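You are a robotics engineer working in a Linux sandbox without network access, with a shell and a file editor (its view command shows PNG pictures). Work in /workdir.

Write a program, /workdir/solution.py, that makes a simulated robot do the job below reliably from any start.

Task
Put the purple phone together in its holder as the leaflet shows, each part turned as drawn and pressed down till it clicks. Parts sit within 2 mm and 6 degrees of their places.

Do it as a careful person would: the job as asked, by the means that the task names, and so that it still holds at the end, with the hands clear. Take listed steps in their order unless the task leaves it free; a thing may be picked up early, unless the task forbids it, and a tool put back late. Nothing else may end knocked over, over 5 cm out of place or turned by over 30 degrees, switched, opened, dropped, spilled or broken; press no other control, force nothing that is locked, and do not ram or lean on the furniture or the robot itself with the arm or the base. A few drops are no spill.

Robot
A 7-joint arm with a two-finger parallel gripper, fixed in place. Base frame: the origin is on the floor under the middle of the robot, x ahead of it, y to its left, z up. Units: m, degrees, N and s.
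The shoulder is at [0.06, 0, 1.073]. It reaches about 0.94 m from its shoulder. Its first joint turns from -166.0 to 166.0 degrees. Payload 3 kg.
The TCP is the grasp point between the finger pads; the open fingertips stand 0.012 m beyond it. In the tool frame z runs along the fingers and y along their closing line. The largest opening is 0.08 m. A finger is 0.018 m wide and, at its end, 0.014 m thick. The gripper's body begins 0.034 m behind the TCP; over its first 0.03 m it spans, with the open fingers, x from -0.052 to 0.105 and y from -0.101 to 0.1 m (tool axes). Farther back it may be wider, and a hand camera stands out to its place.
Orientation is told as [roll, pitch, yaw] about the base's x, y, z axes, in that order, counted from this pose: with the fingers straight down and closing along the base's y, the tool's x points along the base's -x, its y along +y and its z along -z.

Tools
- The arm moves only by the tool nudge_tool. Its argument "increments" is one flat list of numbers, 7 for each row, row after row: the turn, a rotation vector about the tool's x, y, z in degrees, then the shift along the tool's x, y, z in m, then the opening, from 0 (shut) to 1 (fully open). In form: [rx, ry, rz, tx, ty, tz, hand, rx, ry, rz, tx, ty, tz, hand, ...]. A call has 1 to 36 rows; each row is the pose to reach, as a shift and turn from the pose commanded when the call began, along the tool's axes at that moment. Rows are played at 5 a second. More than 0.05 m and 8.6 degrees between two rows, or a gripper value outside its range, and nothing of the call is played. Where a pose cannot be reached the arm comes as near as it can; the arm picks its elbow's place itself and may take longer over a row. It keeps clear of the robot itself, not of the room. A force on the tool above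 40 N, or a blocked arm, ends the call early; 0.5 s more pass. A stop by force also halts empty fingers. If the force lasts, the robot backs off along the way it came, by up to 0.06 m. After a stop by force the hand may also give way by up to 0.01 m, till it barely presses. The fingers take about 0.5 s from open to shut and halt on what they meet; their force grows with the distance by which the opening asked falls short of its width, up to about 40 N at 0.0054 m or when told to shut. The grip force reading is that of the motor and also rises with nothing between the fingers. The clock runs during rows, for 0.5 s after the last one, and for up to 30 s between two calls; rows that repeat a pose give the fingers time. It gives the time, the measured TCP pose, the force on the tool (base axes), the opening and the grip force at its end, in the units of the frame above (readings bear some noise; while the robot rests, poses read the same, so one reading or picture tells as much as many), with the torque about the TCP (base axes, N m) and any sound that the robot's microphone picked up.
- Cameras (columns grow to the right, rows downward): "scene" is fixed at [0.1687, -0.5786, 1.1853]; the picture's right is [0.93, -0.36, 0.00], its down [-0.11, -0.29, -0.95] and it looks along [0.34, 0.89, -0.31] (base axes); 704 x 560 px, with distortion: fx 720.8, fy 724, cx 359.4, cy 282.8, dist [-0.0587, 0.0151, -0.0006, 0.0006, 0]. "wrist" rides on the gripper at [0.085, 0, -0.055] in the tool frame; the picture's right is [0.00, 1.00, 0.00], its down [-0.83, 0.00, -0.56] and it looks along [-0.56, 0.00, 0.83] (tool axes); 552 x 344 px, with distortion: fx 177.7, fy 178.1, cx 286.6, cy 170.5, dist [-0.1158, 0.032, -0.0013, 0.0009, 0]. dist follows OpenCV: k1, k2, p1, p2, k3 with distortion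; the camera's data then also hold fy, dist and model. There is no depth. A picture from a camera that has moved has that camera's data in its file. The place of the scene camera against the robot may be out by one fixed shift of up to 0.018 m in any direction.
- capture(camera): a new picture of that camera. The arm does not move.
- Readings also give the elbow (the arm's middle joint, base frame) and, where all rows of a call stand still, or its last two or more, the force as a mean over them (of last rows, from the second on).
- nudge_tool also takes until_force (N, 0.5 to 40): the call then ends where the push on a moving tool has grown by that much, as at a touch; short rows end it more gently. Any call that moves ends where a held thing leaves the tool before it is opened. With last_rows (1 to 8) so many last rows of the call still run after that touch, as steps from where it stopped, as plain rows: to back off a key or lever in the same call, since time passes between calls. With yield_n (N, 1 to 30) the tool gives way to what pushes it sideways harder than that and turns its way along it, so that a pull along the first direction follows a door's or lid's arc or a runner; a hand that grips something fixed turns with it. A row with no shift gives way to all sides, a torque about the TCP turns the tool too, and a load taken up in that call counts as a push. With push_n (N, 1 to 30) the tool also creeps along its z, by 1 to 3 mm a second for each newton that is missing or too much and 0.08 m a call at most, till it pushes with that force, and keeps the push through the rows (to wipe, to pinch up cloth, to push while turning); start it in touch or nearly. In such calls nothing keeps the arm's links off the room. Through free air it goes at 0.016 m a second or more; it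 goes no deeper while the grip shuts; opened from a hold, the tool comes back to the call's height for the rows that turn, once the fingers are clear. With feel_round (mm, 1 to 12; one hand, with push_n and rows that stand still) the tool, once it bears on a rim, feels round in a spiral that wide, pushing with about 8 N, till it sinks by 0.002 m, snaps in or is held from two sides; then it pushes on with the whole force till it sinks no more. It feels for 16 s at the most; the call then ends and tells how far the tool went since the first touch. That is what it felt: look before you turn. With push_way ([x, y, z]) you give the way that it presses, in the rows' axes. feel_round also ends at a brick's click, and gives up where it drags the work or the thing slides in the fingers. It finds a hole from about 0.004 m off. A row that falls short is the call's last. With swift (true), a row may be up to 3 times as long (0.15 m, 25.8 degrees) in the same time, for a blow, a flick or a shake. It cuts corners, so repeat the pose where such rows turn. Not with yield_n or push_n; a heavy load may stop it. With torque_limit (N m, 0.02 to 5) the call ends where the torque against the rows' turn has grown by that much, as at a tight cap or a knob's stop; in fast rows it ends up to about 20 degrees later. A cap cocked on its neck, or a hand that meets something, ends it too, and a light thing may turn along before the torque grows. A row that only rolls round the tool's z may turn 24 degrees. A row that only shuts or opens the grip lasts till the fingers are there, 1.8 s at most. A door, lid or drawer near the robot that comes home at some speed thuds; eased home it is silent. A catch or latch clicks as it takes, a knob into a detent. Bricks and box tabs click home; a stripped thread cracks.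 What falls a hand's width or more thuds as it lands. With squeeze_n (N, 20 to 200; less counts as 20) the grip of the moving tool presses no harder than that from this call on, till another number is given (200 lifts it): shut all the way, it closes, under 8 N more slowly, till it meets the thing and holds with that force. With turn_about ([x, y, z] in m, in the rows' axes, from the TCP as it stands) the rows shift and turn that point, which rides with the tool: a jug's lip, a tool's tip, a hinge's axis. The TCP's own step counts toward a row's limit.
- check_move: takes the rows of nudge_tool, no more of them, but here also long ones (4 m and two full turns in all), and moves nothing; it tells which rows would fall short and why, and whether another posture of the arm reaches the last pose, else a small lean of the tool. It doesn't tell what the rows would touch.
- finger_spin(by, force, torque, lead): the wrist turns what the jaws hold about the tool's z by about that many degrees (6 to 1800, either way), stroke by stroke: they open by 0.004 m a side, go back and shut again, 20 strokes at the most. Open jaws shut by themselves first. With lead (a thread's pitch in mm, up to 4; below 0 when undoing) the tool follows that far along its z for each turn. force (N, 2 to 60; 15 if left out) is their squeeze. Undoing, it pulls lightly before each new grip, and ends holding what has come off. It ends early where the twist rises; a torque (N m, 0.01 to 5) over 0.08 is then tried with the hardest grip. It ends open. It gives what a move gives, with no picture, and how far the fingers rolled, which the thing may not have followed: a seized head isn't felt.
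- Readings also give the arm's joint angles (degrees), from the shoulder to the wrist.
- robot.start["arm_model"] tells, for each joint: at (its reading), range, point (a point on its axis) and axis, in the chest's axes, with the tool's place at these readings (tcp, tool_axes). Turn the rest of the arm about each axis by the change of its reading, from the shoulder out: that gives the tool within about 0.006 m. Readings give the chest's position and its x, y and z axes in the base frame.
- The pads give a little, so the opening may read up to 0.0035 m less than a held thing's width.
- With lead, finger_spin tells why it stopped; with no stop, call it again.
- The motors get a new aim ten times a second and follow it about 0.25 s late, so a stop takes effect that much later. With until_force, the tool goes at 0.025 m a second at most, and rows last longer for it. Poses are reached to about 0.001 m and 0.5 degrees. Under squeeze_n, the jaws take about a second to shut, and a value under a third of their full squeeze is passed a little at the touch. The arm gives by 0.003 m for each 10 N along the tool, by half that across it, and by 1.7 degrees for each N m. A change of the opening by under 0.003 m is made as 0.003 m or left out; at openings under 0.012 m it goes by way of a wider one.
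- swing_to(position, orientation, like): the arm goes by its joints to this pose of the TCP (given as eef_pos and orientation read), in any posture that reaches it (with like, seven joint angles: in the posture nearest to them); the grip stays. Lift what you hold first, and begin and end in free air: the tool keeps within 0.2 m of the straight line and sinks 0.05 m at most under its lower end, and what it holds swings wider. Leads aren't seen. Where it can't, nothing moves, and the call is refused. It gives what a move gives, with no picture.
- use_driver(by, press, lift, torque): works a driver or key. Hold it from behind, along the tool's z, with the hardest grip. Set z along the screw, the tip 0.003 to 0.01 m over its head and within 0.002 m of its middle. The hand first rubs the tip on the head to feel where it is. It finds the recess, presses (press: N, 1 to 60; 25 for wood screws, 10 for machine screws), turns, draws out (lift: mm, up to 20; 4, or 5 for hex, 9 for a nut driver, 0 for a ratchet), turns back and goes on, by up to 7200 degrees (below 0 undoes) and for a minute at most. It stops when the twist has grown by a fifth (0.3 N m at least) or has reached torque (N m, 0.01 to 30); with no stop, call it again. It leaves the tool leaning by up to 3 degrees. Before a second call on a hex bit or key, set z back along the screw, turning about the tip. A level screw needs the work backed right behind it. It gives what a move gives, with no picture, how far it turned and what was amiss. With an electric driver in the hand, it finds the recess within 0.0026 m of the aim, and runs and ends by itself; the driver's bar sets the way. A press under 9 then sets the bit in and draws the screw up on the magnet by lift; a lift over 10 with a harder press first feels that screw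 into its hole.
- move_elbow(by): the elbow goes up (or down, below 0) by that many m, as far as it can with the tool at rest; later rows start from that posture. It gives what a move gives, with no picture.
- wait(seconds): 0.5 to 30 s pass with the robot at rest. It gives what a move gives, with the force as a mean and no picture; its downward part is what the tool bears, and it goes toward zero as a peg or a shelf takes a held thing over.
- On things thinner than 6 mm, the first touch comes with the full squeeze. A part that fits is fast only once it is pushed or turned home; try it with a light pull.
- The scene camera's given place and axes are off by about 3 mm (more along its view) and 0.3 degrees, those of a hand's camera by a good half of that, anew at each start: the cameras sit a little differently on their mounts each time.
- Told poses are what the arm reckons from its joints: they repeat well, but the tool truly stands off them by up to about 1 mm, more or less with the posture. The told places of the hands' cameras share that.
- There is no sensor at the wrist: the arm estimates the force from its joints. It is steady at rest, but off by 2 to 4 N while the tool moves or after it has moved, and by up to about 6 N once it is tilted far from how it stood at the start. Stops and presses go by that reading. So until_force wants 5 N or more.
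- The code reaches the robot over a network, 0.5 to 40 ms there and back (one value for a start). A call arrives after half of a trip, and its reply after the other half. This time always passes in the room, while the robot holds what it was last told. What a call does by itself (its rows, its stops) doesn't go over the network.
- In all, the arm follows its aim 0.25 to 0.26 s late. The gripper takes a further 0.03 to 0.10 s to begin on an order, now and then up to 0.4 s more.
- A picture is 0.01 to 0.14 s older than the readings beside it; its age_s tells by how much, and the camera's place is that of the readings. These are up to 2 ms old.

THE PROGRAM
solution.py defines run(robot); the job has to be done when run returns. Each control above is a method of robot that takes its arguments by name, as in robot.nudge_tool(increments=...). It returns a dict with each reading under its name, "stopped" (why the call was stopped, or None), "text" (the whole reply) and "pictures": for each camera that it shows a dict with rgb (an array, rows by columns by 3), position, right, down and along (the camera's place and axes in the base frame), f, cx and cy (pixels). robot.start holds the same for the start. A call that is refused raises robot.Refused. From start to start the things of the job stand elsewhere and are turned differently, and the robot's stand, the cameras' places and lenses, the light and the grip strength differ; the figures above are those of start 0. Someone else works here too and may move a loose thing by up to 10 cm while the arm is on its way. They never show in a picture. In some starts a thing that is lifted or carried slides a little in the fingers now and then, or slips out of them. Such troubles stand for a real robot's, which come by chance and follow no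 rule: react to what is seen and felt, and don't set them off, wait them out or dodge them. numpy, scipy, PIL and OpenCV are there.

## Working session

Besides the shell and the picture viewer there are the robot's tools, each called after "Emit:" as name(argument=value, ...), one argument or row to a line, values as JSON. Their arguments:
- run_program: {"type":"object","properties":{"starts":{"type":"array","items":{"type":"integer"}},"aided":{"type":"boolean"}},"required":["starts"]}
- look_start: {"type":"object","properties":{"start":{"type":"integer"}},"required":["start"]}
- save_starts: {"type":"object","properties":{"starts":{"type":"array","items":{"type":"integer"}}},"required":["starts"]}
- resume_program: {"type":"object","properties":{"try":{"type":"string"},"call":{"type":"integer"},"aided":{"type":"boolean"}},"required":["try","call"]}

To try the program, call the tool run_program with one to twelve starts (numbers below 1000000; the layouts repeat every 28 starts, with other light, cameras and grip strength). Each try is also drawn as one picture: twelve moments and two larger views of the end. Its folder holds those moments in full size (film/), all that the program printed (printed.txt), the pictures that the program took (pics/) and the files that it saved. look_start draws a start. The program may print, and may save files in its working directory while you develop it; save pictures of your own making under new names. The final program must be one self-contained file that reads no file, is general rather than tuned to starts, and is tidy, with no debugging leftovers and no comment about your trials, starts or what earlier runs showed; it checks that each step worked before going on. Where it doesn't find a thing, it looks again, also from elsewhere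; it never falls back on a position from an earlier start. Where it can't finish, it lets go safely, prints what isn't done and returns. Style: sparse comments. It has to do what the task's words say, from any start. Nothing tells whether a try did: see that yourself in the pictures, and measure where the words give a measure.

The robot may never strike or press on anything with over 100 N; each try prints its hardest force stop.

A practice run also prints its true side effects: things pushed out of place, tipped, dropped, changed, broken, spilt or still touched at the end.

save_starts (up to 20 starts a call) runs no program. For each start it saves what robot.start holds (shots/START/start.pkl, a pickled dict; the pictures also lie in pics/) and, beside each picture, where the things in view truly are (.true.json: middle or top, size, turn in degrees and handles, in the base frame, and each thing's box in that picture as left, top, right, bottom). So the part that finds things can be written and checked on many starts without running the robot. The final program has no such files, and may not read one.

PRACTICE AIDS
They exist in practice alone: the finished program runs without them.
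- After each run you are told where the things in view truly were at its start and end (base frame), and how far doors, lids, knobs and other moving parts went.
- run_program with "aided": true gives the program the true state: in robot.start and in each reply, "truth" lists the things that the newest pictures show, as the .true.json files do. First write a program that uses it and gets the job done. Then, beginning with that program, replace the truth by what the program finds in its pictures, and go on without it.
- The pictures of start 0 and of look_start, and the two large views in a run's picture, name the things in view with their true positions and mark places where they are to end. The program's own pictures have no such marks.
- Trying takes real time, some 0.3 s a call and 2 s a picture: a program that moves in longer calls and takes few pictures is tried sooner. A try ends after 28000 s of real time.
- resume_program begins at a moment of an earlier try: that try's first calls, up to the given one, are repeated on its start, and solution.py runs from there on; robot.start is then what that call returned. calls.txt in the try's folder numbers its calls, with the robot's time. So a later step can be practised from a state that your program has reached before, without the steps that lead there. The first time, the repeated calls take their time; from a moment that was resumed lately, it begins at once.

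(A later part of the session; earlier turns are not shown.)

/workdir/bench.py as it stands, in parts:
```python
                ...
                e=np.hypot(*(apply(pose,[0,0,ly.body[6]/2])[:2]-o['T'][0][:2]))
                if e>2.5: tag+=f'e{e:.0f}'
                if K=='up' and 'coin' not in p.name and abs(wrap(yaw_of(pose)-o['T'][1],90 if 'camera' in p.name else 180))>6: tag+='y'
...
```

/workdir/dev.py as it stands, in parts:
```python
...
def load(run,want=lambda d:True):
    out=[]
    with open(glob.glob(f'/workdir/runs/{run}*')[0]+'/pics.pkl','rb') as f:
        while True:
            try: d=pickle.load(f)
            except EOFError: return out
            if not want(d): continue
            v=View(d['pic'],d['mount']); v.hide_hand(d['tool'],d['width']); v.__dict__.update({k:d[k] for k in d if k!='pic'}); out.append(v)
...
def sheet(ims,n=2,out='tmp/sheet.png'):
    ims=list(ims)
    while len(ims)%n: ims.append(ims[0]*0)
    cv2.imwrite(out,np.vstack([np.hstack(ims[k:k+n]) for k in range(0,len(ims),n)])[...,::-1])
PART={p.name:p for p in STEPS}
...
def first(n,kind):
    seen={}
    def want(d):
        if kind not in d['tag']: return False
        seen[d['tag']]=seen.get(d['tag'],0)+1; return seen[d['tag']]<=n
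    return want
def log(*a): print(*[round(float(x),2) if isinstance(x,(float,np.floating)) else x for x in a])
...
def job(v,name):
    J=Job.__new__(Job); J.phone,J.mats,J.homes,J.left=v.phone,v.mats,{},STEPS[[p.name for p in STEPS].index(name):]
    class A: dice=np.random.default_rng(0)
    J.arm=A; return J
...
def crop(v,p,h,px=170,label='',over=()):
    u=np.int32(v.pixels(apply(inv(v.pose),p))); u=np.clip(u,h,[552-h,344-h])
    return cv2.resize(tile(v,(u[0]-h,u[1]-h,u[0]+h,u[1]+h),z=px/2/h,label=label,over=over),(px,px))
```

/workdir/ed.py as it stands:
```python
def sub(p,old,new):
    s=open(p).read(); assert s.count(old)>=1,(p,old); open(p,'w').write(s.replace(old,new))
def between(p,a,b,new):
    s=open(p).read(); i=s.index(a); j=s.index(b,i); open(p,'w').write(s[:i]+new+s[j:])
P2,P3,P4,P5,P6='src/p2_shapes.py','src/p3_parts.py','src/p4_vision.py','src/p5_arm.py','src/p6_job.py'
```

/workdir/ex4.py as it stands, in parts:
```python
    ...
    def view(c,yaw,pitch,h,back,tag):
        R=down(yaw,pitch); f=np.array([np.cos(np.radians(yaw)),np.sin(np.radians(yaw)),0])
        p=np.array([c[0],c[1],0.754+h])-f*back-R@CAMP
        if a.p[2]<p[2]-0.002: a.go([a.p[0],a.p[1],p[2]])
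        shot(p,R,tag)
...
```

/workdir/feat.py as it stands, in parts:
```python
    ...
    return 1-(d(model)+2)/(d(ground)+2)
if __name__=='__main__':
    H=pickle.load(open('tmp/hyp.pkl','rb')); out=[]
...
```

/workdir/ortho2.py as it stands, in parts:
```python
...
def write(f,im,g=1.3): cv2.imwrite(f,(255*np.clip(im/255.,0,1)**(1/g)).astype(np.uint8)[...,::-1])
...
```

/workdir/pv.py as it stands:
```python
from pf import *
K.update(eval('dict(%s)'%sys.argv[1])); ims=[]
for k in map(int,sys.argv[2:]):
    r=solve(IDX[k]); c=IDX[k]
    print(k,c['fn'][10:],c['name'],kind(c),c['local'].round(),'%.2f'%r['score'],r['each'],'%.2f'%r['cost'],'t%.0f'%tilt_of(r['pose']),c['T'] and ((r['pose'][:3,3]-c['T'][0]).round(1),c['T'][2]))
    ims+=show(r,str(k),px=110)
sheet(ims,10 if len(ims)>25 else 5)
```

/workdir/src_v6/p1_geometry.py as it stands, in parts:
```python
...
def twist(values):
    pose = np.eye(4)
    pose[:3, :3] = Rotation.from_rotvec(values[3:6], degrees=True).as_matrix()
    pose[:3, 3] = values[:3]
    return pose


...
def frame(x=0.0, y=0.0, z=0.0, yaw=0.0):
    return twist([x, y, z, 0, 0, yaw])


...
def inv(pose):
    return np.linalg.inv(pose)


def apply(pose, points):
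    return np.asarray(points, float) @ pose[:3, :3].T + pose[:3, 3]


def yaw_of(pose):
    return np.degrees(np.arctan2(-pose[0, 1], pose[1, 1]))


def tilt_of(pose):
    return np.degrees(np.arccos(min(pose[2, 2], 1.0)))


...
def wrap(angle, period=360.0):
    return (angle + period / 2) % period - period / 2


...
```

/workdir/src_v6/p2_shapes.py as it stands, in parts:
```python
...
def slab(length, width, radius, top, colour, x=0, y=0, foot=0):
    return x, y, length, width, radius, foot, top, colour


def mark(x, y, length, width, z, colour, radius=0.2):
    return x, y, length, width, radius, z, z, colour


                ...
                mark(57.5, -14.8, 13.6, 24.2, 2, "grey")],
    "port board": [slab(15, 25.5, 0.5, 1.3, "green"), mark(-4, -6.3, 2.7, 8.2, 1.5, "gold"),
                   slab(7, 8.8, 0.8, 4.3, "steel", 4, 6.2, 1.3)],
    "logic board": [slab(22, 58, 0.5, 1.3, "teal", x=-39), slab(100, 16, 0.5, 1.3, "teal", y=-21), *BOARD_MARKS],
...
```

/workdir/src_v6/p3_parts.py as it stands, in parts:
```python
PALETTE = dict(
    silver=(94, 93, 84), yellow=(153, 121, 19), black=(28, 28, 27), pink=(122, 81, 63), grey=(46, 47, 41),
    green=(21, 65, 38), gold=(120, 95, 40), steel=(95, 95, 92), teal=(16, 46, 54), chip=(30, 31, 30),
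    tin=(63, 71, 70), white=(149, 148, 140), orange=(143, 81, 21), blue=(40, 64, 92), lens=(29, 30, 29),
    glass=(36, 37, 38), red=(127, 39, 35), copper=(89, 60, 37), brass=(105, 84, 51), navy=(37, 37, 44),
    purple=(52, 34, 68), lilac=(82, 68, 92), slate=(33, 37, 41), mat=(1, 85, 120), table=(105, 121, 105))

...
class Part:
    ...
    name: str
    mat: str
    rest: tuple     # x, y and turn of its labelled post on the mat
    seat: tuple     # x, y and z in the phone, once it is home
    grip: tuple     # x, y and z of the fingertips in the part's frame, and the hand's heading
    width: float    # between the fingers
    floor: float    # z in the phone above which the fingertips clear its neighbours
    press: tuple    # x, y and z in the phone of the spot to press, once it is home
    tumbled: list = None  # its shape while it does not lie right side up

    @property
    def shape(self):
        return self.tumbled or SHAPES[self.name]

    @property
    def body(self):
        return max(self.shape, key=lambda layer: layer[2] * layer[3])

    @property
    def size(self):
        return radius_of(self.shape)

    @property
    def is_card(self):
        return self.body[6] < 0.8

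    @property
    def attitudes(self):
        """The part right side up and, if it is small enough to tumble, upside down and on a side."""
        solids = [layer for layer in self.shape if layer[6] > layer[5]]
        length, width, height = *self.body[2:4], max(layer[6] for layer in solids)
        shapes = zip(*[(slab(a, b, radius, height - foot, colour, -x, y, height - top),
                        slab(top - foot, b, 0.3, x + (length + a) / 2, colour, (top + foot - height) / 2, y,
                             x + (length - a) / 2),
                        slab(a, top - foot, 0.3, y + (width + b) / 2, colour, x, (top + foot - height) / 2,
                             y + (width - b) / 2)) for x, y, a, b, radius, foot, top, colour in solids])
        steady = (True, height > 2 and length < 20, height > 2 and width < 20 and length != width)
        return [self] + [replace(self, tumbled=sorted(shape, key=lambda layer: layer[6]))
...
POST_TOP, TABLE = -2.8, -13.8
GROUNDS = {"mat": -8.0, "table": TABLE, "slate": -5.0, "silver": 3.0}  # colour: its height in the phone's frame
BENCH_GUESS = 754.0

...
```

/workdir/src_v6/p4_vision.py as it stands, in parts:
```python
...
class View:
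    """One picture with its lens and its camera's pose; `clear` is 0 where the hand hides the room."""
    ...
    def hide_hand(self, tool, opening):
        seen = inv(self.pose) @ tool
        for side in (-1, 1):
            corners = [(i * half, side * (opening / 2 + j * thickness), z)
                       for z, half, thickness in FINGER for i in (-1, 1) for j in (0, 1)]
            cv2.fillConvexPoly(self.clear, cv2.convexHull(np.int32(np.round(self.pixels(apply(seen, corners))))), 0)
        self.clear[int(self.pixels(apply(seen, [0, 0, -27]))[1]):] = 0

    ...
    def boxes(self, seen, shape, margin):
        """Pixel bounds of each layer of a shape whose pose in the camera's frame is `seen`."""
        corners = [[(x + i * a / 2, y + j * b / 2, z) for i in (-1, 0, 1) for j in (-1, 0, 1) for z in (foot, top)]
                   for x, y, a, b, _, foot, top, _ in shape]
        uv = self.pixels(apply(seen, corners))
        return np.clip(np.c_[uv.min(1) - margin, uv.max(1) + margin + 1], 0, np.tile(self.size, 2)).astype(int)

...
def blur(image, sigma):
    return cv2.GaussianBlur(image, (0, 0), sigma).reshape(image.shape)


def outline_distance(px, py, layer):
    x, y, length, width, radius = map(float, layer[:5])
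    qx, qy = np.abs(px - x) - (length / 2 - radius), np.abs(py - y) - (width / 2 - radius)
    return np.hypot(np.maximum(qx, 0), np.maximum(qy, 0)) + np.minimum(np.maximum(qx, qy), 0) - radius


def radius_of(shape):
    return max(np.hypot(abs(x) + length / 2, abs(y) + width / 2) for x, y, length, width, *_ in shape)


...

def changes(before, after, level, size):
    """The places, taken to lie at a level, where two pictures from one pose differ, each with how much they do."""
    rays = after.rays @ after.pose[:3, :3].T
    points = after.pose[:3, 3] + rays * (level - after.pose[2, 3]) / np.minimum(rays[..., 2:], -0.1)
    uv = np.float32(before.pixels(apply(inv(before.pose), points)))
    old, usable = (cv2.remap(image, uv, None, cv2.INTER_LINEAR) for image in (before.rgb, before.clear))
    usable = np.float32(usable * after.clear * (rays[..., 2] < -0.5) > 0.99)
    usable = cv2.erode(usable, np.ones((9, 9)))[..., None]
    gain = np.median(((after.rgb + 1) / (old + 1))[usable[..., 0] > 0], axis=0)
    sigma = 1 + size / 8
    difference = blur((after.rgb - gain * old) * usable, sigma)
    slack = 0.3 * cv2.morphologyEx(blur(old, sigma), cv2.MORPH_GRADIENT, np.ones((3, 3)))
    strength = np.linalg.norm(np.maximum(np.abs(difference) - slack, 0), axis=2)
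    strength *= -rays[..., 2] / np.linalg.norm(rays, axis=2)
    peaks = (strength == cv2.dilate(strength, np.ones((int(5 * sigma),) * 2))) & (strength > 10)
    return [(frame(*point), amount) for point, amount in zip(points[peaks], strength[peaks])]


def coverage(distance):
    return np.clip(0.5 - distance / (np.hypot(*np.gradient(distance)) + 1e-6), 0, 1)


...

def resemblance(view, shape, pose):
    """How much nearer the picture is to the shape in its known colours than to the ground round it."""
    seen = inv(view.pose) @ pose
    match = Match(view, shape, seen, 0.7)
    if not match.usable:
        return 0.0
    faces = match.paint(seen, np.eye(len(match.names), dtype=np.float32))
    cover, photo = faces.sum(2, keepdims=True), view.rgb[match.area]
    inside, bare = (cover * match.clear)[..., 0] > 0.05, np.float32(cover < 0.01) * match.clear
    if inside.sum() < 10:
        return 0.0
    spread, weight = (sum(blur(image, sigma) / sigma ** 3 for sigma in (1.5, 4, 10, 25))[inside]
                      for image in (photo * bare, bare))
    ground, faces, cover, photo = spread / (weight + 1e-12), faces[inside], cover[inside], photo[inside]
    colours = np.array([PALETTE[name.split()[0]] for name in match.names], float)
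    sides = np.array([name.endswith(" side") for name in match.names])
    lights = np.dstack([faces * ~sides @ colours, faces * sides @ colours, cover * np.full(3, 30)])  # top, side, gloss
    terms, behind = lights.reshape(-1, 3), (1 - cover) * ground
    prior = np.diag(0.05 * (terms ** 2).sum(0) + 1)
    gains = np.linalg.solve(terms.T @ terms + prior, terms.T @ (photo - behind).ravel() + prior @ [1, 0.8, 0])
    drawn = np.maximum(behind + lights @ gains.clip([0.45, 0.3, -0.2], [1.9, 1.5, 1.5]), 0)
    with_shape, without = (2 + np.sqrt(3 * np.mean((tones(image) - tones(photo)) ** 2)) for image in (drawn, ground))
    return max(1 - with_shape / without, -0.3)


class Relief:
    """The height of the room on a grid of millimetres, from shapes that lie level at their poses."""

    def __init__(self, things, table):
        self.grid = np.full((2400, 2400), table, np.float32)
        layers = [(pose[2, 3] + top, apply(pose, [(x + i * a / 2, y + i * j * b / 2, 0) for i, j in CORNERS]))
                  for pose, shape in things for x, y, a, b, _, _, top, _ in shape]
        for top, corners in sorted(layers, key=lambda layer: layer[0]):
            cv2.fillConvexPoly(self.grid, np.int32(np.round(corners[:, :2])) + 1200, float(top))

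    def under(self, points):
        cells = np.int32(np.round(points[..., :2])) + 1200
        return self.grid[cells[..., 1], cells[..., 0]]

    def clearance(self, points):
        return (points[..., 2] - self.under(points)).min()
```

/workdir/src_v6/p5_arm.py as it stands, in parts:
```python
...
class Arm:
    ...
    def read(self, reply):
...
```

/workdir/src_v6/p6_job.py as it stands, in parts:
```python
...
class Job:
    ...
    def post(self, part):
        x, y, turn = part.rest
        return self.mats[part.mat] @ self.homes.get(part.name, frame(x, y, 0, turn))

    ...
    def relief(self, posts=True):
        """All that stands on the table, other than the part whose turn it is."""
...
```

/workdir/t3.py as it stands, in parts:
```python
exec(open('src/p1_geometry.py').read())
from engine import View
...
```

```bash
cd /workdir && python3 - <<'E'
from ed import *
# ---- parts
between(P3,'    tumbled: list = None','    @property\n    def shape','''    tumbled: list = None     # its shape while it does not lie right side up
    face: tuple = (0, 0, 1)  # the way that its top then points

''')
between(P3,'    @property\n    def is_card','    @property\n    def footprint','''    @property
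    def is_card(self):
        return self.name in ("memory card", "micro sim")

    def lying_at(self, pose):
        """The part and its pose, told anew with the side that is down as its foot."""
        up = pose[2, :3]
        face = np.round(up / np.abs(up).max() * 0.5001)
        if face[2] > 0:
            return self, pose
        turn, solids = twist([0, 0, 0, *np.cross(face, (0, 0, 90))[:2] + (0, 180 * face[2]), 0]), []
        for x, y, length, width, radius, foot, top, colour in self.shape:
            ends = apply(turn, [(x - length / 2, y - width / 2, foot), (x + length / 2, y + width / 2, top)]).round(3)
            solids += [(ends.min(0), ends.max(0), radius if face[2] else 0.3, colour)] * (top > foot)
        base = min(low[2] for low, *_ in solids)
        shape = [(*(low + high)[:2] / 2, *(high - low)[:2], radius, low[2] - base, high[2] - base, colour)
                 for low, high, radius, colour in sorted(solids, key=lambda solid: solid[1][2])]
        return replace(self, tumbled=shape, face=tuple(turn[:3, 2])), pose @ inv(turn) @ frame(z=base)

''')
sub(P3,'''        up = pose[2, :3]
        face = np.round(up / np.abs(up).max() * 0.5001)
        if face[2] > 0:
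            return self, pose
        turn, solids = twist([0, 0, 0, *np.cross(face, (0, 0, 90))[:2] + (0, 180 * face[2]), 0]), []
''','''        turns = [twist([0, 0, 0, *angles, 0]) for angles in ((0, 0), (0, 180), (90, 0), (-90, 0), (0, 90), (0, -90))]
        turn, solids = min(turns, key=lambda turn: tilt_of(pose @ inv(turn))), []
        if turn is turns[0]:
            return self, pose
''')
sub(P3,'radius if face[2] else 0.3','radius if turn is turns[1] else 0.3')
sub(P3,'GROUNDS = {"mat": -8.0, "table": TABLE, "slate": -5.0, "silver": 3.0}  # colour: its height in the phone\'s frame\n','')
sub('src/p1_geometry.py','min(pose[2, 2], 1.0)','np.clip(pose[2, 2], -1, 1)')
# ---- vision
between(P4,'def changes(','def coverage','')
between(P4,'def resemblance(','class Relief','')
sub(P4,'''        cells = np.int32(np.round(points[..., :2])) + 1200
''','''        cells = np.int32(np.clip(points[..., :2] + 1200.5, 0, 2399))
''')
sub(P4,'''        self.grid = np.full((2400, 2400), table, np.float32)
''','''        self.table, self.grid = table, np.full((2400, 2400), table, np.float32)
''')
s=open(P4).read()
s+='''
    def meets(self, eye, rays):
        """Where rays that go down from a point first meet the room."""
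        slant = rays / np.maximum(-rays[..., 2:], 0.01)
        drop = np.full(rays.shape[:-1], eye[2] - self.table, np.float32)
        for z in self.table + np.arange(1.5, 26, 1.5):
            drop[self.under(eye + slant * np.float32(eye[2] - z)) > z - 0.75] = eye[2] - z
        return eye + slant * drop[..., None]


# ---------------------------------------------------------------- seeing a stray part

def cells(length, pitch):
    count = int(np.ceil(length / pitch))
    return length * ((np.arange(count) + 0.5) / count - 0.5), length / count


def patches(layer, marks, pitch):
    """Small patches that cover one layer: each with its middle, its normal scaled by its area, and its colour."""
    x, y, length, width, radius, foot, top, colour = layer
    (us, du), (vs, dv), (ws, dw) = (cells(side, pitch) for side in (length, width, top - foot))
    for spot in product(x + us, y + vs):
        if outline_distance(*spot, layer) < 0:
            painted = [mark[7] for mark in marks if abs(mark[6] - top) < 2 and outline_distance(*spot, mark) < 0]
            yield (*spot, top), (0, 0, du * dv), (colour, *painted)[-1]
            yield (*spot, foot), (0, 0, -du * dv), colour
    rim = [((u, side * width / 2), du) for u in us for side in (-1, 1)]
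    rim += [((side * length / 2, v), dv) for v in vs for side in (-1, 1)]
    core = np.array([length, width]) / 2 - radius
    for (spot, span), w in product(rim, ws):
        inner = np.clip(spot, -core, core)
        out = (spot - inner) / np.linalg.norm(spot - inner)
        yield (*(inner + radius * out + (x, y)), (foot + top) / 2 + w), (*out * span * dw, 0), colour


class Skin:
    """The patches that make up the outside of a shape, round its middle."""

    def __init__(self, shape):
        self.size = radius_of(shape)
        solids, marks = ([layer for layer in shape if (layer[6] > layer[5]) == solid] for solid in (True, False))
        points, normals, colours = map(np.array, zip(*[
            patch for layer in solids for patch in patches(layer, marks, max(self.size ** 0.8 / 4.5, 1.2))]))
        x, y, z = (points + 0.05 * normals / np.linalg.norm(normals, axis=1, keepdims=True)).T
        shown = np.all([(outline_distance(x, y, layer) > 0) | (z < layer[5]) | (z > layer[6]) for layer in solids], 0)
        self.middle = (points.min(0) + points.max(0)) / 2
        self.points, self.normals = np.float32(points[shown] - self.middle), np.float32(normals[shown])
        self.names, self.colours = np.unique(colours[shown], return_inverse=True)
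        self.mean_outline = np.linalg.norm(self.normals, axis=1).sum() / 4


def shades(rgb):
    """Colours as two hues and a brightness, each weighted by how well it can be relied on."""
    r, g, b = np.moveaxis(np.log(np.asarray(rgb, np.float32) + 25), -1, 0)
    return np.stack([K['rb'] * (r - b), 82 * (r + b - 2 * g), K['wb'] * (r + g + b)], -1)


def misfit(photo, low, high, darker, lighter):
    """The squared distance of shades from a range of shades that is widened in its brightness."""
    nearest = np.clip(photo, low - np.float32([0, 0, darker]), high + np.float32([0, 0, lighter]))
    return ((photo - nearest) ** 2).sum(-1)


class Witness:
    """How much better each of a skin's colours explains the pixels round a spot than the room as it was, -1 to 1."""

    def __init__(self, view, skin, spot, reach, room, earlier, exposure):
        self.view = view
        u0, v0, u1, v1 = view.boxes(inv(view.pose) @ spot, [slab(2 * reach, 2 * reach, 0, 20, "", foot=-10)], 2)[0]
        self.evidence = np.zeros((len(skin.names), *view.clear.shape), np.float32)
        self.ground = np.zeros((*view.clear.shape, 3), np.float32)
        if min(u1 - u0, v1 - v0) < 2:
            return
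        area = np.s_[v0:v1, u0:u1]
        photo = shades(blur(view.rgb[area], 0.7) / exposure)
        rays = np.float32(view.rays[area] @ view.pose[:3, :3].T)
        self.ground[area] = ground = room.meets(np.float32(view.pose[:3, 3]), rays)
        known = ground[..., 2] < room.table + 5
        old = np.minimum(*[misfit(photo, *shades([PALETTE[name]] * 2), K['gd'], K['gl']) for name in ("mat", "table")])
        for before in earlier:
            same = np.linalg.norm((before.pose - view.pose)[:3, 3]) < 3
            slack, window, light = (K['mix'], 3, (8, 5)) if same else (1, K['nb'], (K['dk'], K['lt']))
            uv = np.float32(before.pixels(np.float32(apply(inv(before.pose), ground))))
            image = shades(blur(before.rgb, 0.7) / exposure)
            bounds = [cv2.remap(image + slack * (extreme(image, np.ones((window, window))) - image), uv, None,
                                cv2.INTER_LINEAR) for extreme in (cv2.erode, cv2.dilate)]
            seen = cv2.remap(before.clear, uv, None, cv2.INTER_LINEAR) > 0.99
            old, known = np.where(seen, np.minimum(old, misfit(photo, *bounds, *light)), old), known | seen
        new = np.array([misfit(photo, *shades([PALETTE[name]] * 2), K['pd'], K['pl']) for name in skin.names])
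        new = np.minimum(new, new.min(0) + K['any'] * old + 50) + K['bias']
        counts = view.clear[area] * known * (rays[..., 2] < -0.25)
        self.evidence[:, v0:v1, u0:u1] = (old - new) / (old + new + K['eps']) * counts

    def support(self, skin, turns, places, points):
        """The evidence summed over the outline of the skin, for each of many poses."""
        back = np.float32(inv(self.view.pose))
        pixels = self.view.pixels(points @ back[:3, :3].T + back[:3, 3])
        u, v = np.moveaxis(np.int32(np.clip(pixels + 0.5, 0, self.view.size - 1)), -1, 0)
        towards = np.float32(self.view.pose[:3, 3] - places)
        towards /= np.linalg.norm(towards, axis=1, keepdims=True)
        facing = np.maximum(np.einsum("nij,ni->nj", turns, towards) @ skin.normals.T, 0)
        return (facing * self.evidence[skin.colours, v, u]).sum(1) / skin.mean_outline

    def peaks(self, size):
        """The places that look most like the part, each with how much."""
        sigma = 1 + size / 5
        strength = blur(np.maximum(self.evidence.max(0), 0), sigma)
        tops = (strength == cv2.dilate(strength, np.ones((int(5 * sigma),) * 2))) & (strength > 0.08)
        return [(frame(*place), amount) for place, amount in zip(self.ground[tops], strength[tops])]


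class Swarm:
    """Finds the pose of a skin, in any attitude, that the witnesses support best and that rests on the relief."""

    quarter_turns = Rotation.create_group("O")

    def __init__(self, skin, witnesses, relief, dice):
        self.skin, self.witnesses, self.relief, self.dice = skin, witnesses, relief, dice

    def laid_out(self, turns, places):
        return self.skin.points @ np.float32(turns.as_matrix().transpose(0, 2, 1)) + np.float32(places)[:, None]

    def score(self, turns, places):
        points, matrices = self.laid_out(turns, places), np.float32(turns.as_matrix())
        support = [witness.support(self.skin, matrices, places, points) for witness in self.witnesses]
        gaps = points[..., 2] - self.relief.under(points)
        return np.mean(support, axis=0) - K['bury'] * (gaps < -2).mean(1) - K['fl'] * np.maximum(gaps.min(1) - 1.5, 0)

    def climb(self, turns, places, keep, tries, steps):
        """Keeps the best poses and improves each by random steps; gives them best first."""
        best = np.argsort(-self.score(turns, places))[:keep]
        for step in steps:
            parents = np.repeat(best, tries)
            jumps = self.dice.normal(0, step, (len(parents), 6)) * (self.dice.random((len(parents), 6)) < 0.6)
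            jumps[::tries] = 0
            turns = Rotation.from_rotvec(jumps[:, 3:] * 1.8 / self.skin.size) * turns[parents]
            places = places[parents] + jumps[:, :3]
            scores = self.score(turns, places)
            best = scores.reshape(-1, tries).argmax(1) + np.arange(0, len(parents), tries)
        best = best[np.argsort(-scores[best])]
        return turns[best], places[best]

    def search(self, spot, reach, count):
        """The best pose within reach of a spot, and its score; a large part keeps the spot's heading, more or less."""
        tumbles, stride, dice = self.skin.size < 30, 1.2 + self.skin.size / 12, self.dice
        leans = dice.normal(0, 20 if tumbles else 8, (count, 3)) * [1, 1, 0] * (dice.random((count, 1)) < 0.4)
        spins = (yaw_of(spot) + dice.uniform(-45, 45, (count, 1))) * [0, 0, 1]
        turns = Rotation.from_rotvec(leans, degrees=True) * Rotation.from_rotvec(spins, degrees=True)
        if tumbles:
            turns = turns * self.quarter_turns[dice.integers(24, size=count)]
        places = spot[:3, 3] + dice.normal(0, reach / 2, (count, 3))
        points = self.laid_out(turns, places)
        places[:, 2] += np.quantile(self.relief.under(points) - points[..., 2], 0.95, axis=1)
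        turns, places = self.climb(turns, places, count // 80, 12, stride * np.geomspace(1, 0.4, 7))
        if tumbles:
            which, quarter = np.divmod(np.arange(3 * 24), 24)
            turns, places = self.climb(turns[which] * self.quarter_turns[quarter], places[which], count // 140, 12,
                                       stride * np.geomspace(0.6, 0.25, 5))
        turns, places = self.climb(turns, places, count // 600, 40, np.geomspace(0.4 * stride, 0.12, 10))
        pose = twist([*places[0], *turns[0].as_rotvec(degrees=True)]) @ frame(*-self.skin.middle)
        return pose, float(self.score(turns[:1], places[:1])[0])
K=dict(rb=100,wb=33,nb=5,mix=.4,dk=18,lt=12,pd=22,pl=12,gd=35,gl=15,any=.6,bias=40,eps=60,bury=.7,fl=.035)  #D
'''
open(P4,'w').write(s)
E
cat > pf.py <<'E'
from dev import *
def mkview(d):
    v=View(d['pic'],d['mount']); v.hide_hand(d['tool'],d['width']); v.__dict__.update({k:d[k] for k in d if k!='pic'}); return v
def kind(o):
    if o['T'] is None: return '?'
    return 'neg' if np.hypot(*(o['T'][0][:2]-o['spot']))>10+PART[o['name']].size else 'up' if o['T'][2]<60 else 'side' if o['T'][2]<120 else 'down'
def solve(c,seed=0):
    o=pickle.load(open(c['fn'],'rb')); part=PART[o['name']]; vs=[mkview(d) for d in o['views']]; J=job(vs[0],part.name)
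    rng=np.random.default_rng(seed); g=o['T'][0][:2]+rng.normal(0,3,2) if kind(o) not in('neg','?') else o['spot']
    spot=frame(*g,J.phone[2,3]-6,yaw_of(J.phone)); skin=Skin(part.shape)
    B=[mkview(b) for b in o['before']]; room=J.relief(posts=False); px=B[1].rgb
    ex=np.median(px[px[...,2]>1.5*px[...,0]+25][:,2])/K.get('ex',115)
    for b in B:
        for u0,v0,u1,v1 in b.boxes(inv(b.pose)@J.post(part),part.shape,3): b.clear[v0:v1,u0:u1]=0
    reach=8+0.6*part.size
    W=[Witness(v,skin,spot,reach+part.size+8,room,B,ex) for v in vs+[mkview(a) for a in o['after']]]
    sw=Swarm(skin,W,J.relief(),rng); pose,sc=sw.search(spot,reach,5000); mid=pose@frame(*skin.middle)
    pts=np.float32(apply(mid,skin.points))[None]
    each=np.array([w.support(skin,np.float32(mid[None,:3,:3]),mid[None,:3,3],pts)[0] for w in W])
    return dict(pose=mid,foot=pose,score=sc,each=each,W=W,skin=skin,J=J,part=part)
def show(r,label='',px=130):
    ims=[]; p=r['pose']; h=int(18+1.7*r['part'].size)
    for i,w in enumerate(r['W'][:4]):
        v=w.view; uv=v.pixels(apply(inv(v.pose)@p,r['skin'].points)); hh=min(h if i<3 else h*2//3,170)
        u=np.clip(np.int32(v.pixels(apply(inv(v.pose),p[:3,3]))),hh,[552-hh,344-hh]); im=crop(v,p[:3,3],hh,px,label=label or ' '); label=''
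        cv2.polylines(im,[np.int32(cv2.convexHull(np.float32((uv-u+hh+.5)*px/2/hh-.5))*16)],True,(255,0,255),1,cv2.LINE_AA,4); ims.append(im)
    return ims
IDX=pickle.load(open('/workdir/tmp/idx.pkl','rb'))
for k,c in enumerate(IDX): c['k']=k
def work(k):
    cv2.setNumThreads(1); r=solve(IDX[k]); return k,{x:r[x] for x in('pose','foot','score','each')}
def report(R):
    out={}; bad=0
    for k,r in R:
        c=IDX[k]; kd=kind(c); p=PART[c['name']]; tag=''; t=tilt_of(r['pose'])
        if kd not in('neg','?'):
            e=np.linalg.norm(r['pose'][:3,3]-c['T'][0])
            if e>3: tag+=f'e{e:.0f}'
            if abs(t-c['T'][2])>25: tag+=f't{t:.0f}/{c["T"][2]}'
            elif t<30 and 'coin' not in p.name and abs(wrap(yaw_of(r['pose'])-c['T'][1],90 if 'camera' in p.name else 180 if 'shield' in p.name or p.name[:3] in('ear','spe','lin') else 360))>20: tag+='y'
        elif kd=='neg' and np.linalg.norm(r['pose'][:3,3]-c['T'][0])<4: continue
        bad+=bool(tag); out.setdefault(p.name,{}).setdefault(kd if kd in('neg','?') else 'pos',[]).append((r['score'],k,tag))
    for n in PART:
        if n in out:
            o=out[n]; P=sorted(o.get('pos',[])); N=sorted(o.get('neg',[]),reverse=True)
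            print(n[:7],len(P),'low',*['%.0f'%(100*s) for s,k,t in P[:4]],'| neg',*['%.0f(%d)'%(100*s,k) for s,k,t in N[:3]],'|',*['%d:%s'%(k,t) for s,k,t in P if t],*(['?']+['%.0f'%(100*s) for s,k,t in sorted(o['?'],reverse=True)[::2]] if '?' in o else []))
    print('bad',bad)
if __name__=='__main__':
    from multiprocessing import Pool
    K.update(eval('dict(%s)'%sys.argv[1])); sel=eval('lambda c,kd,p:'+sys.argv[2]); t=time.time()
    with Pool(2) as P: R=P.map(work,[c['k'] for c in IDX if sel(c,kind(c),PART[c['name']]) and not 586<c['k']<594],4)
    pickle.dump(R,open('tmp/R.pkl','wb')); report(R); print(len(R),'in',int(time.time()-t))
E
sed -i "s/,'%.2f'%r\['cost'\]//; s/sheet(ims,10 if len(ims)>25 else 5)/sheet(ims,8)/; s/px=110/px=130/" pv.py
export OMP_NUM_THREADS=1 OPENBLAS_NUM_THREADS=1; python3 pf.py "" "(kd not in('neg','?') and not (p.is_card and c['k']%3)) or c['k']%3==0"
```

```text
chassis 11 low -14 26 31 35 | neg | 279:e3 217:e4 14:e3 102:e3 21:e3
port bo 17 low -25 -20 -18 -17 | neg -23(351) -23(348) | 349:e11t81/174 345:e11t88/174 352:e12t72/174 344:e11t72/174 76:e11t84/174 75:e12t80/174
logic b 13 low 6 18 21 21 | neg -16(9) -18(18) | 78:e5 354:e4
headpho 15 low -3 3 7 12 | neg -50(372) -57(369) -59(366) | 375:t143/0 166:t153/0 282:t140/0 374:t143/180 360:t137/180 79:e3t161/0 27:t157/0 105:t155/0
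ear spe 11 low 30 36 36 36 | neg | 30:t142/180
selfie  10 low 22 53 53 56 | neg | 33:t25/0
coin mo 8 low -5 -4 -2 16 | neg -53(174) -54(171) -68(111) | 114:t118/180 82:e3
speaker 13 low -1 -1 42 45 | neg |
square  13 low -4 -3 37 40 | neg -9(228) -13(225) -17(231) | 226:e9 229:e10 230:e3t11/180 179:t168/0 224:e3t176/0 249:t169/0 471:t176/0 233:t174/0 85:t174/0
zoom ca 11 low 26 37 38 38 | neg | 86:t156/0 185:t165/0 284:t155/180
wide ca 17 low 18 29 32 35 | neg | 188:t172/0
memory  17 low 67 74 75 81 | neg -14(540) | 288:t152/180
micro s 19 low 30 32 33 35 | neg -30(294) | 300:e3t142/0 432:e4t35/0 297:t34/0 258:t26/0 525:e3t145/0 243:t146/0 240:e3t144/0 522:t30/0 390:e3t145/0 435:t30/0
long sh 11 low -4 17 19 44 | neg -7(465) -18(444) -20(441) | 272:e4t81/0 192:t167/0 53:t163/0 145:t167/0 143:t161/0 142:t175/0 526:t172/0 487:t174/0 89:t177/0
link bo 23 low -21 -5 -3 16 | neg 23(549) 4(555) -8(561) |
pouch b 7 low 40 57 64 64 | neg -11(60) |
antenna 0 low | neg | ? 47 7 -8 -10 -15 -20 -27 -33 -37
chargin 0 low | neg | ? 138 126
back sh 0 low | neg | ? 149 138 125 -11
camera  0 low | neg | ? 41 36 -11 -17 -21 -24 -27 -28 -32 -32 -34
bad 58
321 in 256
```

```bash
cd /workdir && python3 pv.py "" 349 76 432 297 226 272 375 114 549 243 | cut -c1-150
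```

```text
349 053_68_07.pkl port board down [ 117. -138.] -0.25 [-0.08 -0.39 -0.41 -0.2  -0.15] t81 (array([-4. ,  0.1, 10.4]), 174)
76 040_4_03.pkl port board down [  75. -111.] -0.15 [-0.08 -0.2  -0.1  -0.26 -0.09] t84 (array([-0.2,  0.7, 10.8]), 174)
432 053_69_10.pkl micro sim up [304. -96.] 0.32 [ 0.61  0.56  0.49 -0.09  0.11] t35 (array([-1.2,  0.3,  3.4]), 0)
297 053_67_19.pkl micro sim up [234. -86.] 0.33 [0.65 0.52 0.45 0.05 0.03] t34 (array([-0.7,  0.3,  2.3]), 0)
226 042_39_08.pkl square shield side [ 139. -133.] -0.04 [ 0.01 -0.03 -0.04 -0.11 -0.05] t102 (array([-0.5,  0.7,  9.3]), 90)
272 048_58_05.pkl long shield up [-14. -32.] 0.17 [0.15 0.14 0.1  0.28 0.21] t81 (array([-2.2, -1.6,  3.4]), 0)
375 053_68_33.pkl headphone module up [ 126. -131.] 0.20 [ 0.4   0.4   0.4   0.39 -0.6 ] t143 (array([-0.2, -0.3,  1.9]), 0)
114 040_6_14.pkl coin motor down [ 61. -85.] 0.16 [0.3  0.16 0.18 0.14 0.02] t118 (array([ 0.8, -0. ,  1.2]), 180)
549 055_68_09.pkl link board neg [38. 36.] 0.23 [ 0.56  0.46  0.47 -0.35  0.  ] t126 (array([204. , 142.4,   3.5]), 90)
243 045_1_11.pkl micro sim up [155. -60.] 0.38 [0.63 0.65 0.55 0.16 0.06] t146 (array([-0.6, -0.2,  2.6]), 0)
```

View /workdir/tmp/sheet.png

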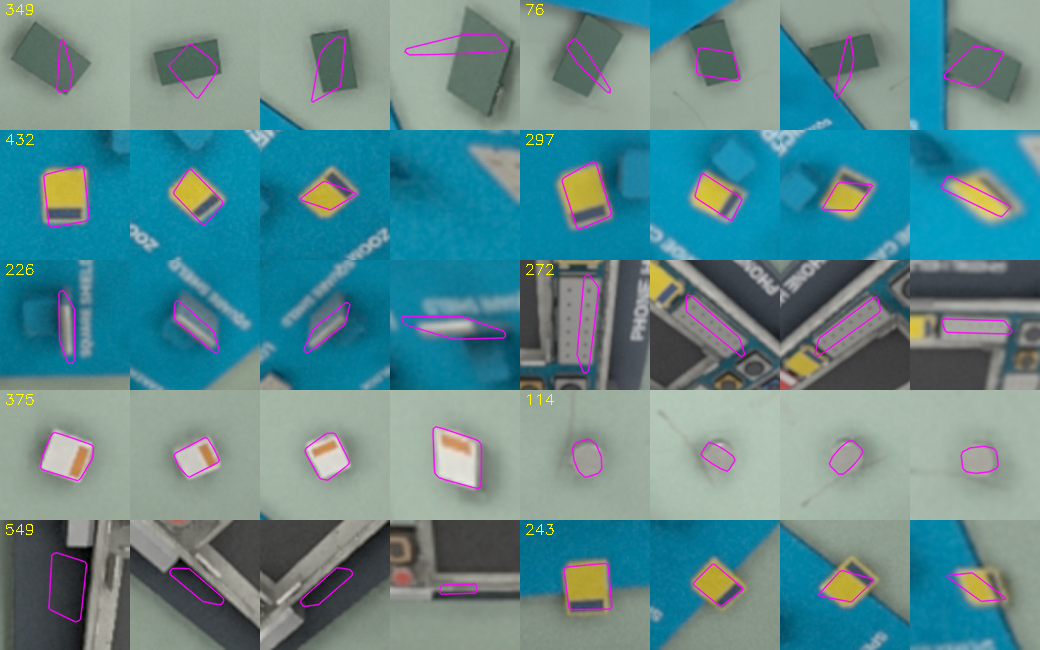

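```bash
cd /workdir && cat > t17.py <<'E'
from pf import *
ims=[]
for k in map(int,sys.argv[1:]):
    r=solve(IDX[k]); p=r['pose']; T=IDX[k]['T']; P=T[0] if T else p[:3,3]; s=''
    for w in r['W'][:4:3]+r['W'][1:2]:
        v=w.view; u=np.int32(v.pixels(apply(inv(v.pose),P))); s+=str(np.int32(v.rgb[u[1]-1:u[1]+2,u[0]-1:u[0]+2].mean((0,1))))
        u=np.clip(u,36,[516,308]); a=np.s_[u[1]-36:u[1]+36,u[0]-36:u[0]+36]
        e=w.evidence.max(0)[a]; ims+=[cv2.resize(np.uint8(v.rgb[a].clip(0,255)),(130,130)),cv2.resize(np.uint8(np.dstack([e.clip(0,1),0*e,(-e).clip(0,1)])*255),(130,130))]
    print(k,s)
sheet(ims,6)
E
python3 t17.py 432 243 349 226 375 549
```

```text
432 [179 151  26][  0  86 120][185 156  24]
243 [148 126  22][170 147  35][156 132  20]
349 [51 71 60][59 77 67][41 63 51]
226 [103 102  94][40 61 68][ 60  89 101]
375 [186 184 174][209 202 189][182 178 168]
549 [-2147483648 -2147483648 -2147483648][159 156 147][-2147483648 -2147483648 -2147483648]/workdir/t17.py:6: RuntimeWarning: Mean of empty slice.
  v=w.view; u=np.int32(v.pixels(apply(inv(v.pose),P))); s+=str(np.int32(v.rgb[u[1]-1:u[1]+2,u[0]-1:u[0]+2].mean((0,1))))
numpy/_core/_methods.py:136: RuntimeWarning: invalid value encountered in divide
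  ret = um.true_divide(
/workdir/t17.py:6: RuntimeWarning: invalid value encountered in cast
  v=w.view; u=np.int32(v.pixels(apply(inv(v.pose),P))); s+=str(np.int32(v.rgb[u[1]-1:u[1]+2,u[0]-1:u[0]+2].mean((0,1))))
```

View /workdir/tmp/sheet.png

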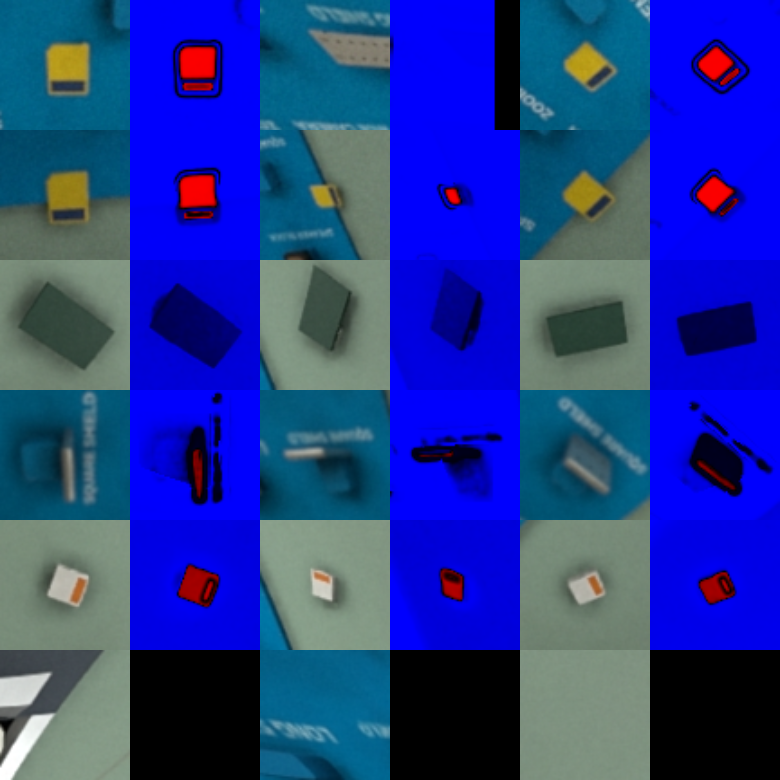

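```bash
cd /workdir && python3 - <<'E'
from ed import *
sub(P4,'''        return np.mean(support, axis=0) - K['bury'] * (gaps < -2).mean(1) - K['fl'] * np.maximum(gaps.min(1) - 1.5, 0)
''','''        buried = gaps < -2
        gaps[buried] = 6
        outwards = (points - places[:, None])[..., :2] @ self.bearings
        highest = np.where(outwards > 0, gaps[..., None], 6).min(1).max(1)  # no side of the middle may hang in the air
        unsteady = K['tip'] * (highest - gaps.min(1)) + K['fl'] * np.maximum(gaps.min(1) - 1, 0)
        return np.mean(support, axis=0) - K['bury'] * buried.mean(1) - unsteady
''')
sub(P4,'''    quarter_turns = Rotation.create_group("O")
''','''    quarter_turns = Rotation.create_group("O")
    bearings = np.float32([np.cos(np.arange(6) * np.pi / 3), np.sin(np.arange(6) * np.pi / 3)])
''')
sub(P4,'''        old = np.minimum(*[misfit(photo, *shades([PALETTE[name]] * 2), K['gd'], K['gl']) for name in ("mat", "table")])
''','''        old = np.minimum(*[misfit(photo, *shades([PALETTE[name]] * 2), K['gd'], K['gl']) + 2e4 * cv2.erode(
            np.float32(np.abs(ground[..., 2] - room.table - height) > 1), np.ones((7, 7)))
            for name, height in (("table", 0), ("mat", 3))])
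''')
sub(P4,'''        new = np.minimum(new, new.min(0) + K['any'] * old + 50) + K['bias']
''','''        new = np.minimum(new, np.minimum(new.min(0), K['odd']) + K['any'] * old + 50) + K['bias']
''')
sub(P4,'''    r, g, b = np.moveaxis(np.log(np.asarray(rgb, np.float32) + 25), -1, 0)''','''    r, g, b = np.moveaxis(np.log(np.asarray(rgb, np.float32) + K['off']) * (K['off'] + 70) / 95, -1, 0)''')
sub(P4,"K=dict(","K=dict(off=25,tip=.05,odd=250,")
sub(P2,'''    "port board": [slab(15, 25.5, 0.5, 1.3, "green"), mark(-4, -6.3, 2.7, 8.2, 1.5, "gold"),
                   slab(7, 8.8, 0.8, 4.3, "steel", 4, 6.2, 1.3)],''','''    "port board": [slab(15, 25.5, 0.5, 1.3, "olive"), mark(0, 0, 14.9, 25.4, 1.3, "green"),
                   mark(-4, -6.3, 2.7, 8.2, 1.5, "gold"), slab(7, 8.8, 0.8, 4.3, "steel", 4, 6.2, 1.3)],''')
sub(P2,'table=(105, 121, 105))','table=(105, 121, 105),\n    olive=(44, 63, 51))')
E
export OMP_NUM_THREADS=1 OPENBLAS_NUM_THREADS=1; SEL="(kd not in('neg','?') and p.size<30 and not (p.is_card and c['k']%3)) or (c['k']%4==1 and p.size<30)"; python3 pf.py "" "$SEL" | cut -c1-200;  python3 pf.py "off=70" "$SEL" | cut -c1-200
```

```text
Traceback (most recent call last):
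  File "<stdin>", line 27, in <module>
  File "/workdir/ed.py", line 2, in sub
    s=open(p).read(); assert s.count(old)>=1,(p,old); open(p,'w').write(s.replace(old,new))
                             ^^^^^^^^^^^^^^^
AssertionError: ('src/p2_shapes.py', 'table=(105, 121, 105))')
multiprocessing.pool.RemoteTraceback: 
"""
Traceback (most recent call last):
  File "/workdir/pf.py", line 31, in work
    cv2.setNumThreads(1); r=solve(IDX[k]); return k,{x:r[x] for x in('pose','foot','score','each')}
                            ~~~~~^^^^^^^^
  File "/workdir/pf.py", line 16, in solve
    W=[Witness(v,skin,spot,reach+part.size+8,room,B,ex) for v in vs+[mkview(a) for a in o['after']]]
       ~~~~~~~^^^^^^^^^^^^^^^^^^^^^^^^^^^^^^^^^^^^^^^^^
  File "/workdir/src/p4_vision.py", line 359, in __init__
    new = np.array([misfit(photo, *shades([PALETTE[name]] * 2), K['pd'], K['pl']) for name in skin.names])
                                           ~~~~~~~^^^^^^
KeyError: np.str_('olive')
"""

The above exception was the direct cause of the following exception:

Traceback (most recent call last):
  File "/workdir/pf.py", line 51, in <module>
    with Pool(2) as P: R=P.map(work,[c['k'] for c in IDX if sel(c,kind(c),PART[c['name']]) and not 586<c['k']<594],4)
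                         ~~~~~^^^^^^^^^^^^^^^^^^^^^^^^^^^^^^^^^^^^^^^^^^^^^^^^^^^^^^^^^^^^^^^^^^^^^^^^^^^^^^^^^^^^^^^
KeyError: np.str_('olive')
multiprocessing.pool.RemoteTraceback: 
"""
Traceback (most recent call last):
  File "/workdir/pf.py", line 31, in work
    cv2.setNumThreads(1); r=solve(IDX[k]); return k,{x:r[x] for x in('pose','foot','score','each')}
                            ~~~~~^^^^^^^^
  File "/workdir/pf.py", line 16, in solve
    W=[Witness(v,skin,spot,reach+part.size+8,room,B,ex) for v in vs+[mkview(a) for a in o['after']]]
       ~~~~~~~^^^^^^^^^^^^^^^^^^^^^^^^^^^^^^^^^^^^^^^^^
  File "/workdir/src/p4_vision.py", line 359, in __init__
    new = np.array([misfit(photo, *shades([PALETTE[name]] * 2), K['pd'], K['pl']) for name in skin.names])
                                           ~~~~~~~^^^^^^
KeyError: np.str_('olive')
"""

The above exception was the direct cause of the following exception:

Traceback (most recent call last):
  File "/workdir/pf.py", line 51, in <module>
    with Pool(2) as P: R=P.map(work,[c['k'] for c in IDX if sel(c,kind(c),PART[c['name']]) and not 586<c['k']<594],4)
                         ~~~~~^^^^^^^^^^^^^^^^^^^^^^^^^^^^^^^^^^^^^^^^^^^^^^^^^^^^^^^^^^^^^^^^^^^^^^^^^^^^^^^^^^^^^^^
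KeyError: np.str_('olive')
```

```bash
cd /workdir && python3 - <<'E'
from ed import *
sub(P3,'table=(105, 121, 105))','table=(105, 121, 105),\n    olive=(44, 63, 51))') if 'table=(105' in open(P3).read() else print('?')
E
export OMP_NUM_THREADS=1 OPENBLAS_NUM_THREADS=1; SEL="(kd not in('neg','?') and p.size<30 and not (p.is_card and c['k']%3)) or (c['k']%4==1 and p.size<30)"; python3 pf.py "" "$SEL" 2>&1| tail -18| cut -c1-200;  python3 pf.py "off=70" "$SEL" 2>&1 | tail -18 | cut -c1-200
```

```text
port bo 17 low 31 38 38 56 | neg | 346:e3
headpho 15 low 9 11 15 21 | neg 7(373) -28(361) -30(365) | 375:t36/0 282:t110/0 357:t129/90 105:t179/0 166:t180/0 79:t180/0
ear spe 11 low 27 37 42 44 | neg | 30:t144/180 270:t30/0
selfie  10 low 24 56 56 59 | neg | 33:t41/0
coin mo 8 low -5 -3 -0 15 | neg -39(113) | 114:t114/180
speaker 13 low 5 5 60 62 | neg | 219:e3 218:e3
square  13 low 37 39 41 41 | neg -6(121) -9(125) -18(221) | 181:t180/0 179:t179/0 85:t180/0 229:e3t0/90 226:t1/90 230:e4 224:e4
zoom ca 11 low 39 44 49 49 | neg | 285:t179/90 86:t180/0 185:t177/0 472:t179/0
wide ca 17 low 19 28 32 39 | neg | 188:t176/0
memory  24 low 89 91 94 94 | neg 4(537) |
micro s 30 low 23 72 75 76 | neg | 293:e6t0/39 525:y
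long sh 11 low -3 16 22 45 | neg 30(465) 9(445) -2(453) | 272:e4t78/0 53:t158/0 145:t176/0 142:t179/0 143:t178/0 89:t177/0 487:t180/0 192:t171/0 526:t179/0
link bo 23 low 22 27 27 28 | neg 20(549) -2(561) -11(581) | 541:e4t137/90 266:t179/90
antenna 0 low | neg | ? 47 35 22 17 5 -3
camera  0 low | neg | ? 87 81 34 5 3 -8 -13 -24 -31
bad 38
265 in 204
port bo 17 low 33 34 36 53 | neg | 346:e3 77:t169/0
headpho 15 low 10 12 16 24 | neg 7(373) -33(361) -36(365) | 375:t37/0 282:t180/0 357:t127/90 166:t179/0 105:t179/0 79:t180/0
ear spe 11 low 34 39 46 47 | neg | 31:t27/0 30:t142/180
selfie  10 low 38 53 56 59 | neg | 33:y
coin mo 8 low 1 1 3 21 | neg -42(113) | 114:t119/180
speaker 13 low -8 -3 64 64 | neg | 218:e3
square  13 low 42 43 44 51 | neg -8(125) -9(121) -17(221) | 177:t180/0 44:t180/0 229:e3t179/90 249:t180/0 226:t180/90 85:t180/0 230:e4t0/180 233:t180/0
zoom ca 11 low 37 41 46 48 | neg | 285:t180/90 86:t180/0 185:t177/0 472:t179/0
wide ca 17 low 23 35 37 44 | neg | 47:t115/90 189:t180/0 188:t179/0
memory  24 low 91 92 94 96 | neg 0(537) |
micro s 30 low 21 77 80 81 | neg | 293:e3t81/39
long sh 11 low -1 21 25 53 | neg 28(465) 7(445) -5(461) | 272:e4t80/0 53:t168/0 145:t173/0 143:t177/0 142:t180/0 89:t179/0 487:t179/0 192:t176/0 526:t180/0
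link bo 23 low 17 26 26 30 | neg 18(549) -3(561) -8(581) | 541:e3t136/90 245:t115/90
antenna 0 low | neg | ? 56 53 34 18 -3 -6
camera  0 low | neg | ? 92 89 37 5 -10 -12 -21 -30 -32
bad 40
265 in 211
```

```bash
cd /workdir && sed -i 's/px=130/px=120/' pv.py && python3 pv.py "off=45" 375 357 30 114 219 229 285 293 541 465 373 549 | cut -c1-150
```

```text
375 053_68_33.pkl headphone module up [ 126. -131.] 0.23 [ 0.47  0.4   0.4   0.35 -0.48] t37 (array([-0.2, -0.3,  1.5]), 0)
357 053_68_15.pkl headphone module side [ 172. -147.] 0.63 [ 0.76  0.81  0.95  0.85 -0.2 ] t125 (array([-0.1,  1. ,  1.3]), 90)
30 040_1_10.pkl ear speaker down [  57. -104.] 0.57 [ 1.07  0.92  0.83  0.58 -0.55] t143 (array([ 0.1, -0.1, -0. ]), 180)
114 040_6_14.pkl coin motor down [ 61. -85.] 0.19 [0.35 0.19 0.22 0.17 0.04] t118 (array([0.8, 0.3, 1.1]), 180)
219 042_39_01.pkl speaker block up [63. 18.] 0.00 [ 0.22  0.15  0.07 -0.24 -0.18] t1 (array([0.4, 0.6, 3. ]), 0)
229 042_39_11.pkl square shield side [ 148. -117.] 0.62 [0.48 0.7  0.7  0.28 0.93] t180 (array([2.4, 0.7, 1.9]), 90)
285 053_67_07.pkl zoom camera side [ 179. -150.] 0.58 [0.62 0.54 0.71 0.55 0.52] t179 (array([ 0.1,  0.1, -2.6]), 90)
293 053_67_15.pkl micro sim up [ 230. -102.] 0.21 [ 0.14  0.15  0.21  0.59 -0.02] t83 (array([-1.8, -0.8,  1.6]), 39)
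541 055_68_01.pkl link board side [ 182. -165.] 0.19 [ 0.44  0.4   0.4  -0.27  0.18] t135 (array([ 0.6, -0.4,  3.5]), 90)
465 053_69_43.pkl long shield neg [206.  63.] 0.28 [0.29 0.33 0.44 0.25 0.15] t6 (array([ 120.2, -188.5,   14.6]), 180)
373 053_68_31.pkl headphone module neg [-282. -143.] 0.08 [0.04 0.13 0.22 0.   0.  ] t109 (array([  9.7, 268.8,   8.4]), 180)
549 055_68_09.pkl link board neg [38. 36.] 0.19 [ 0.49  0.46  0.42 -0.4   0.  ] t124 (array([203.9, 145.4,   3. ]), 90)
```

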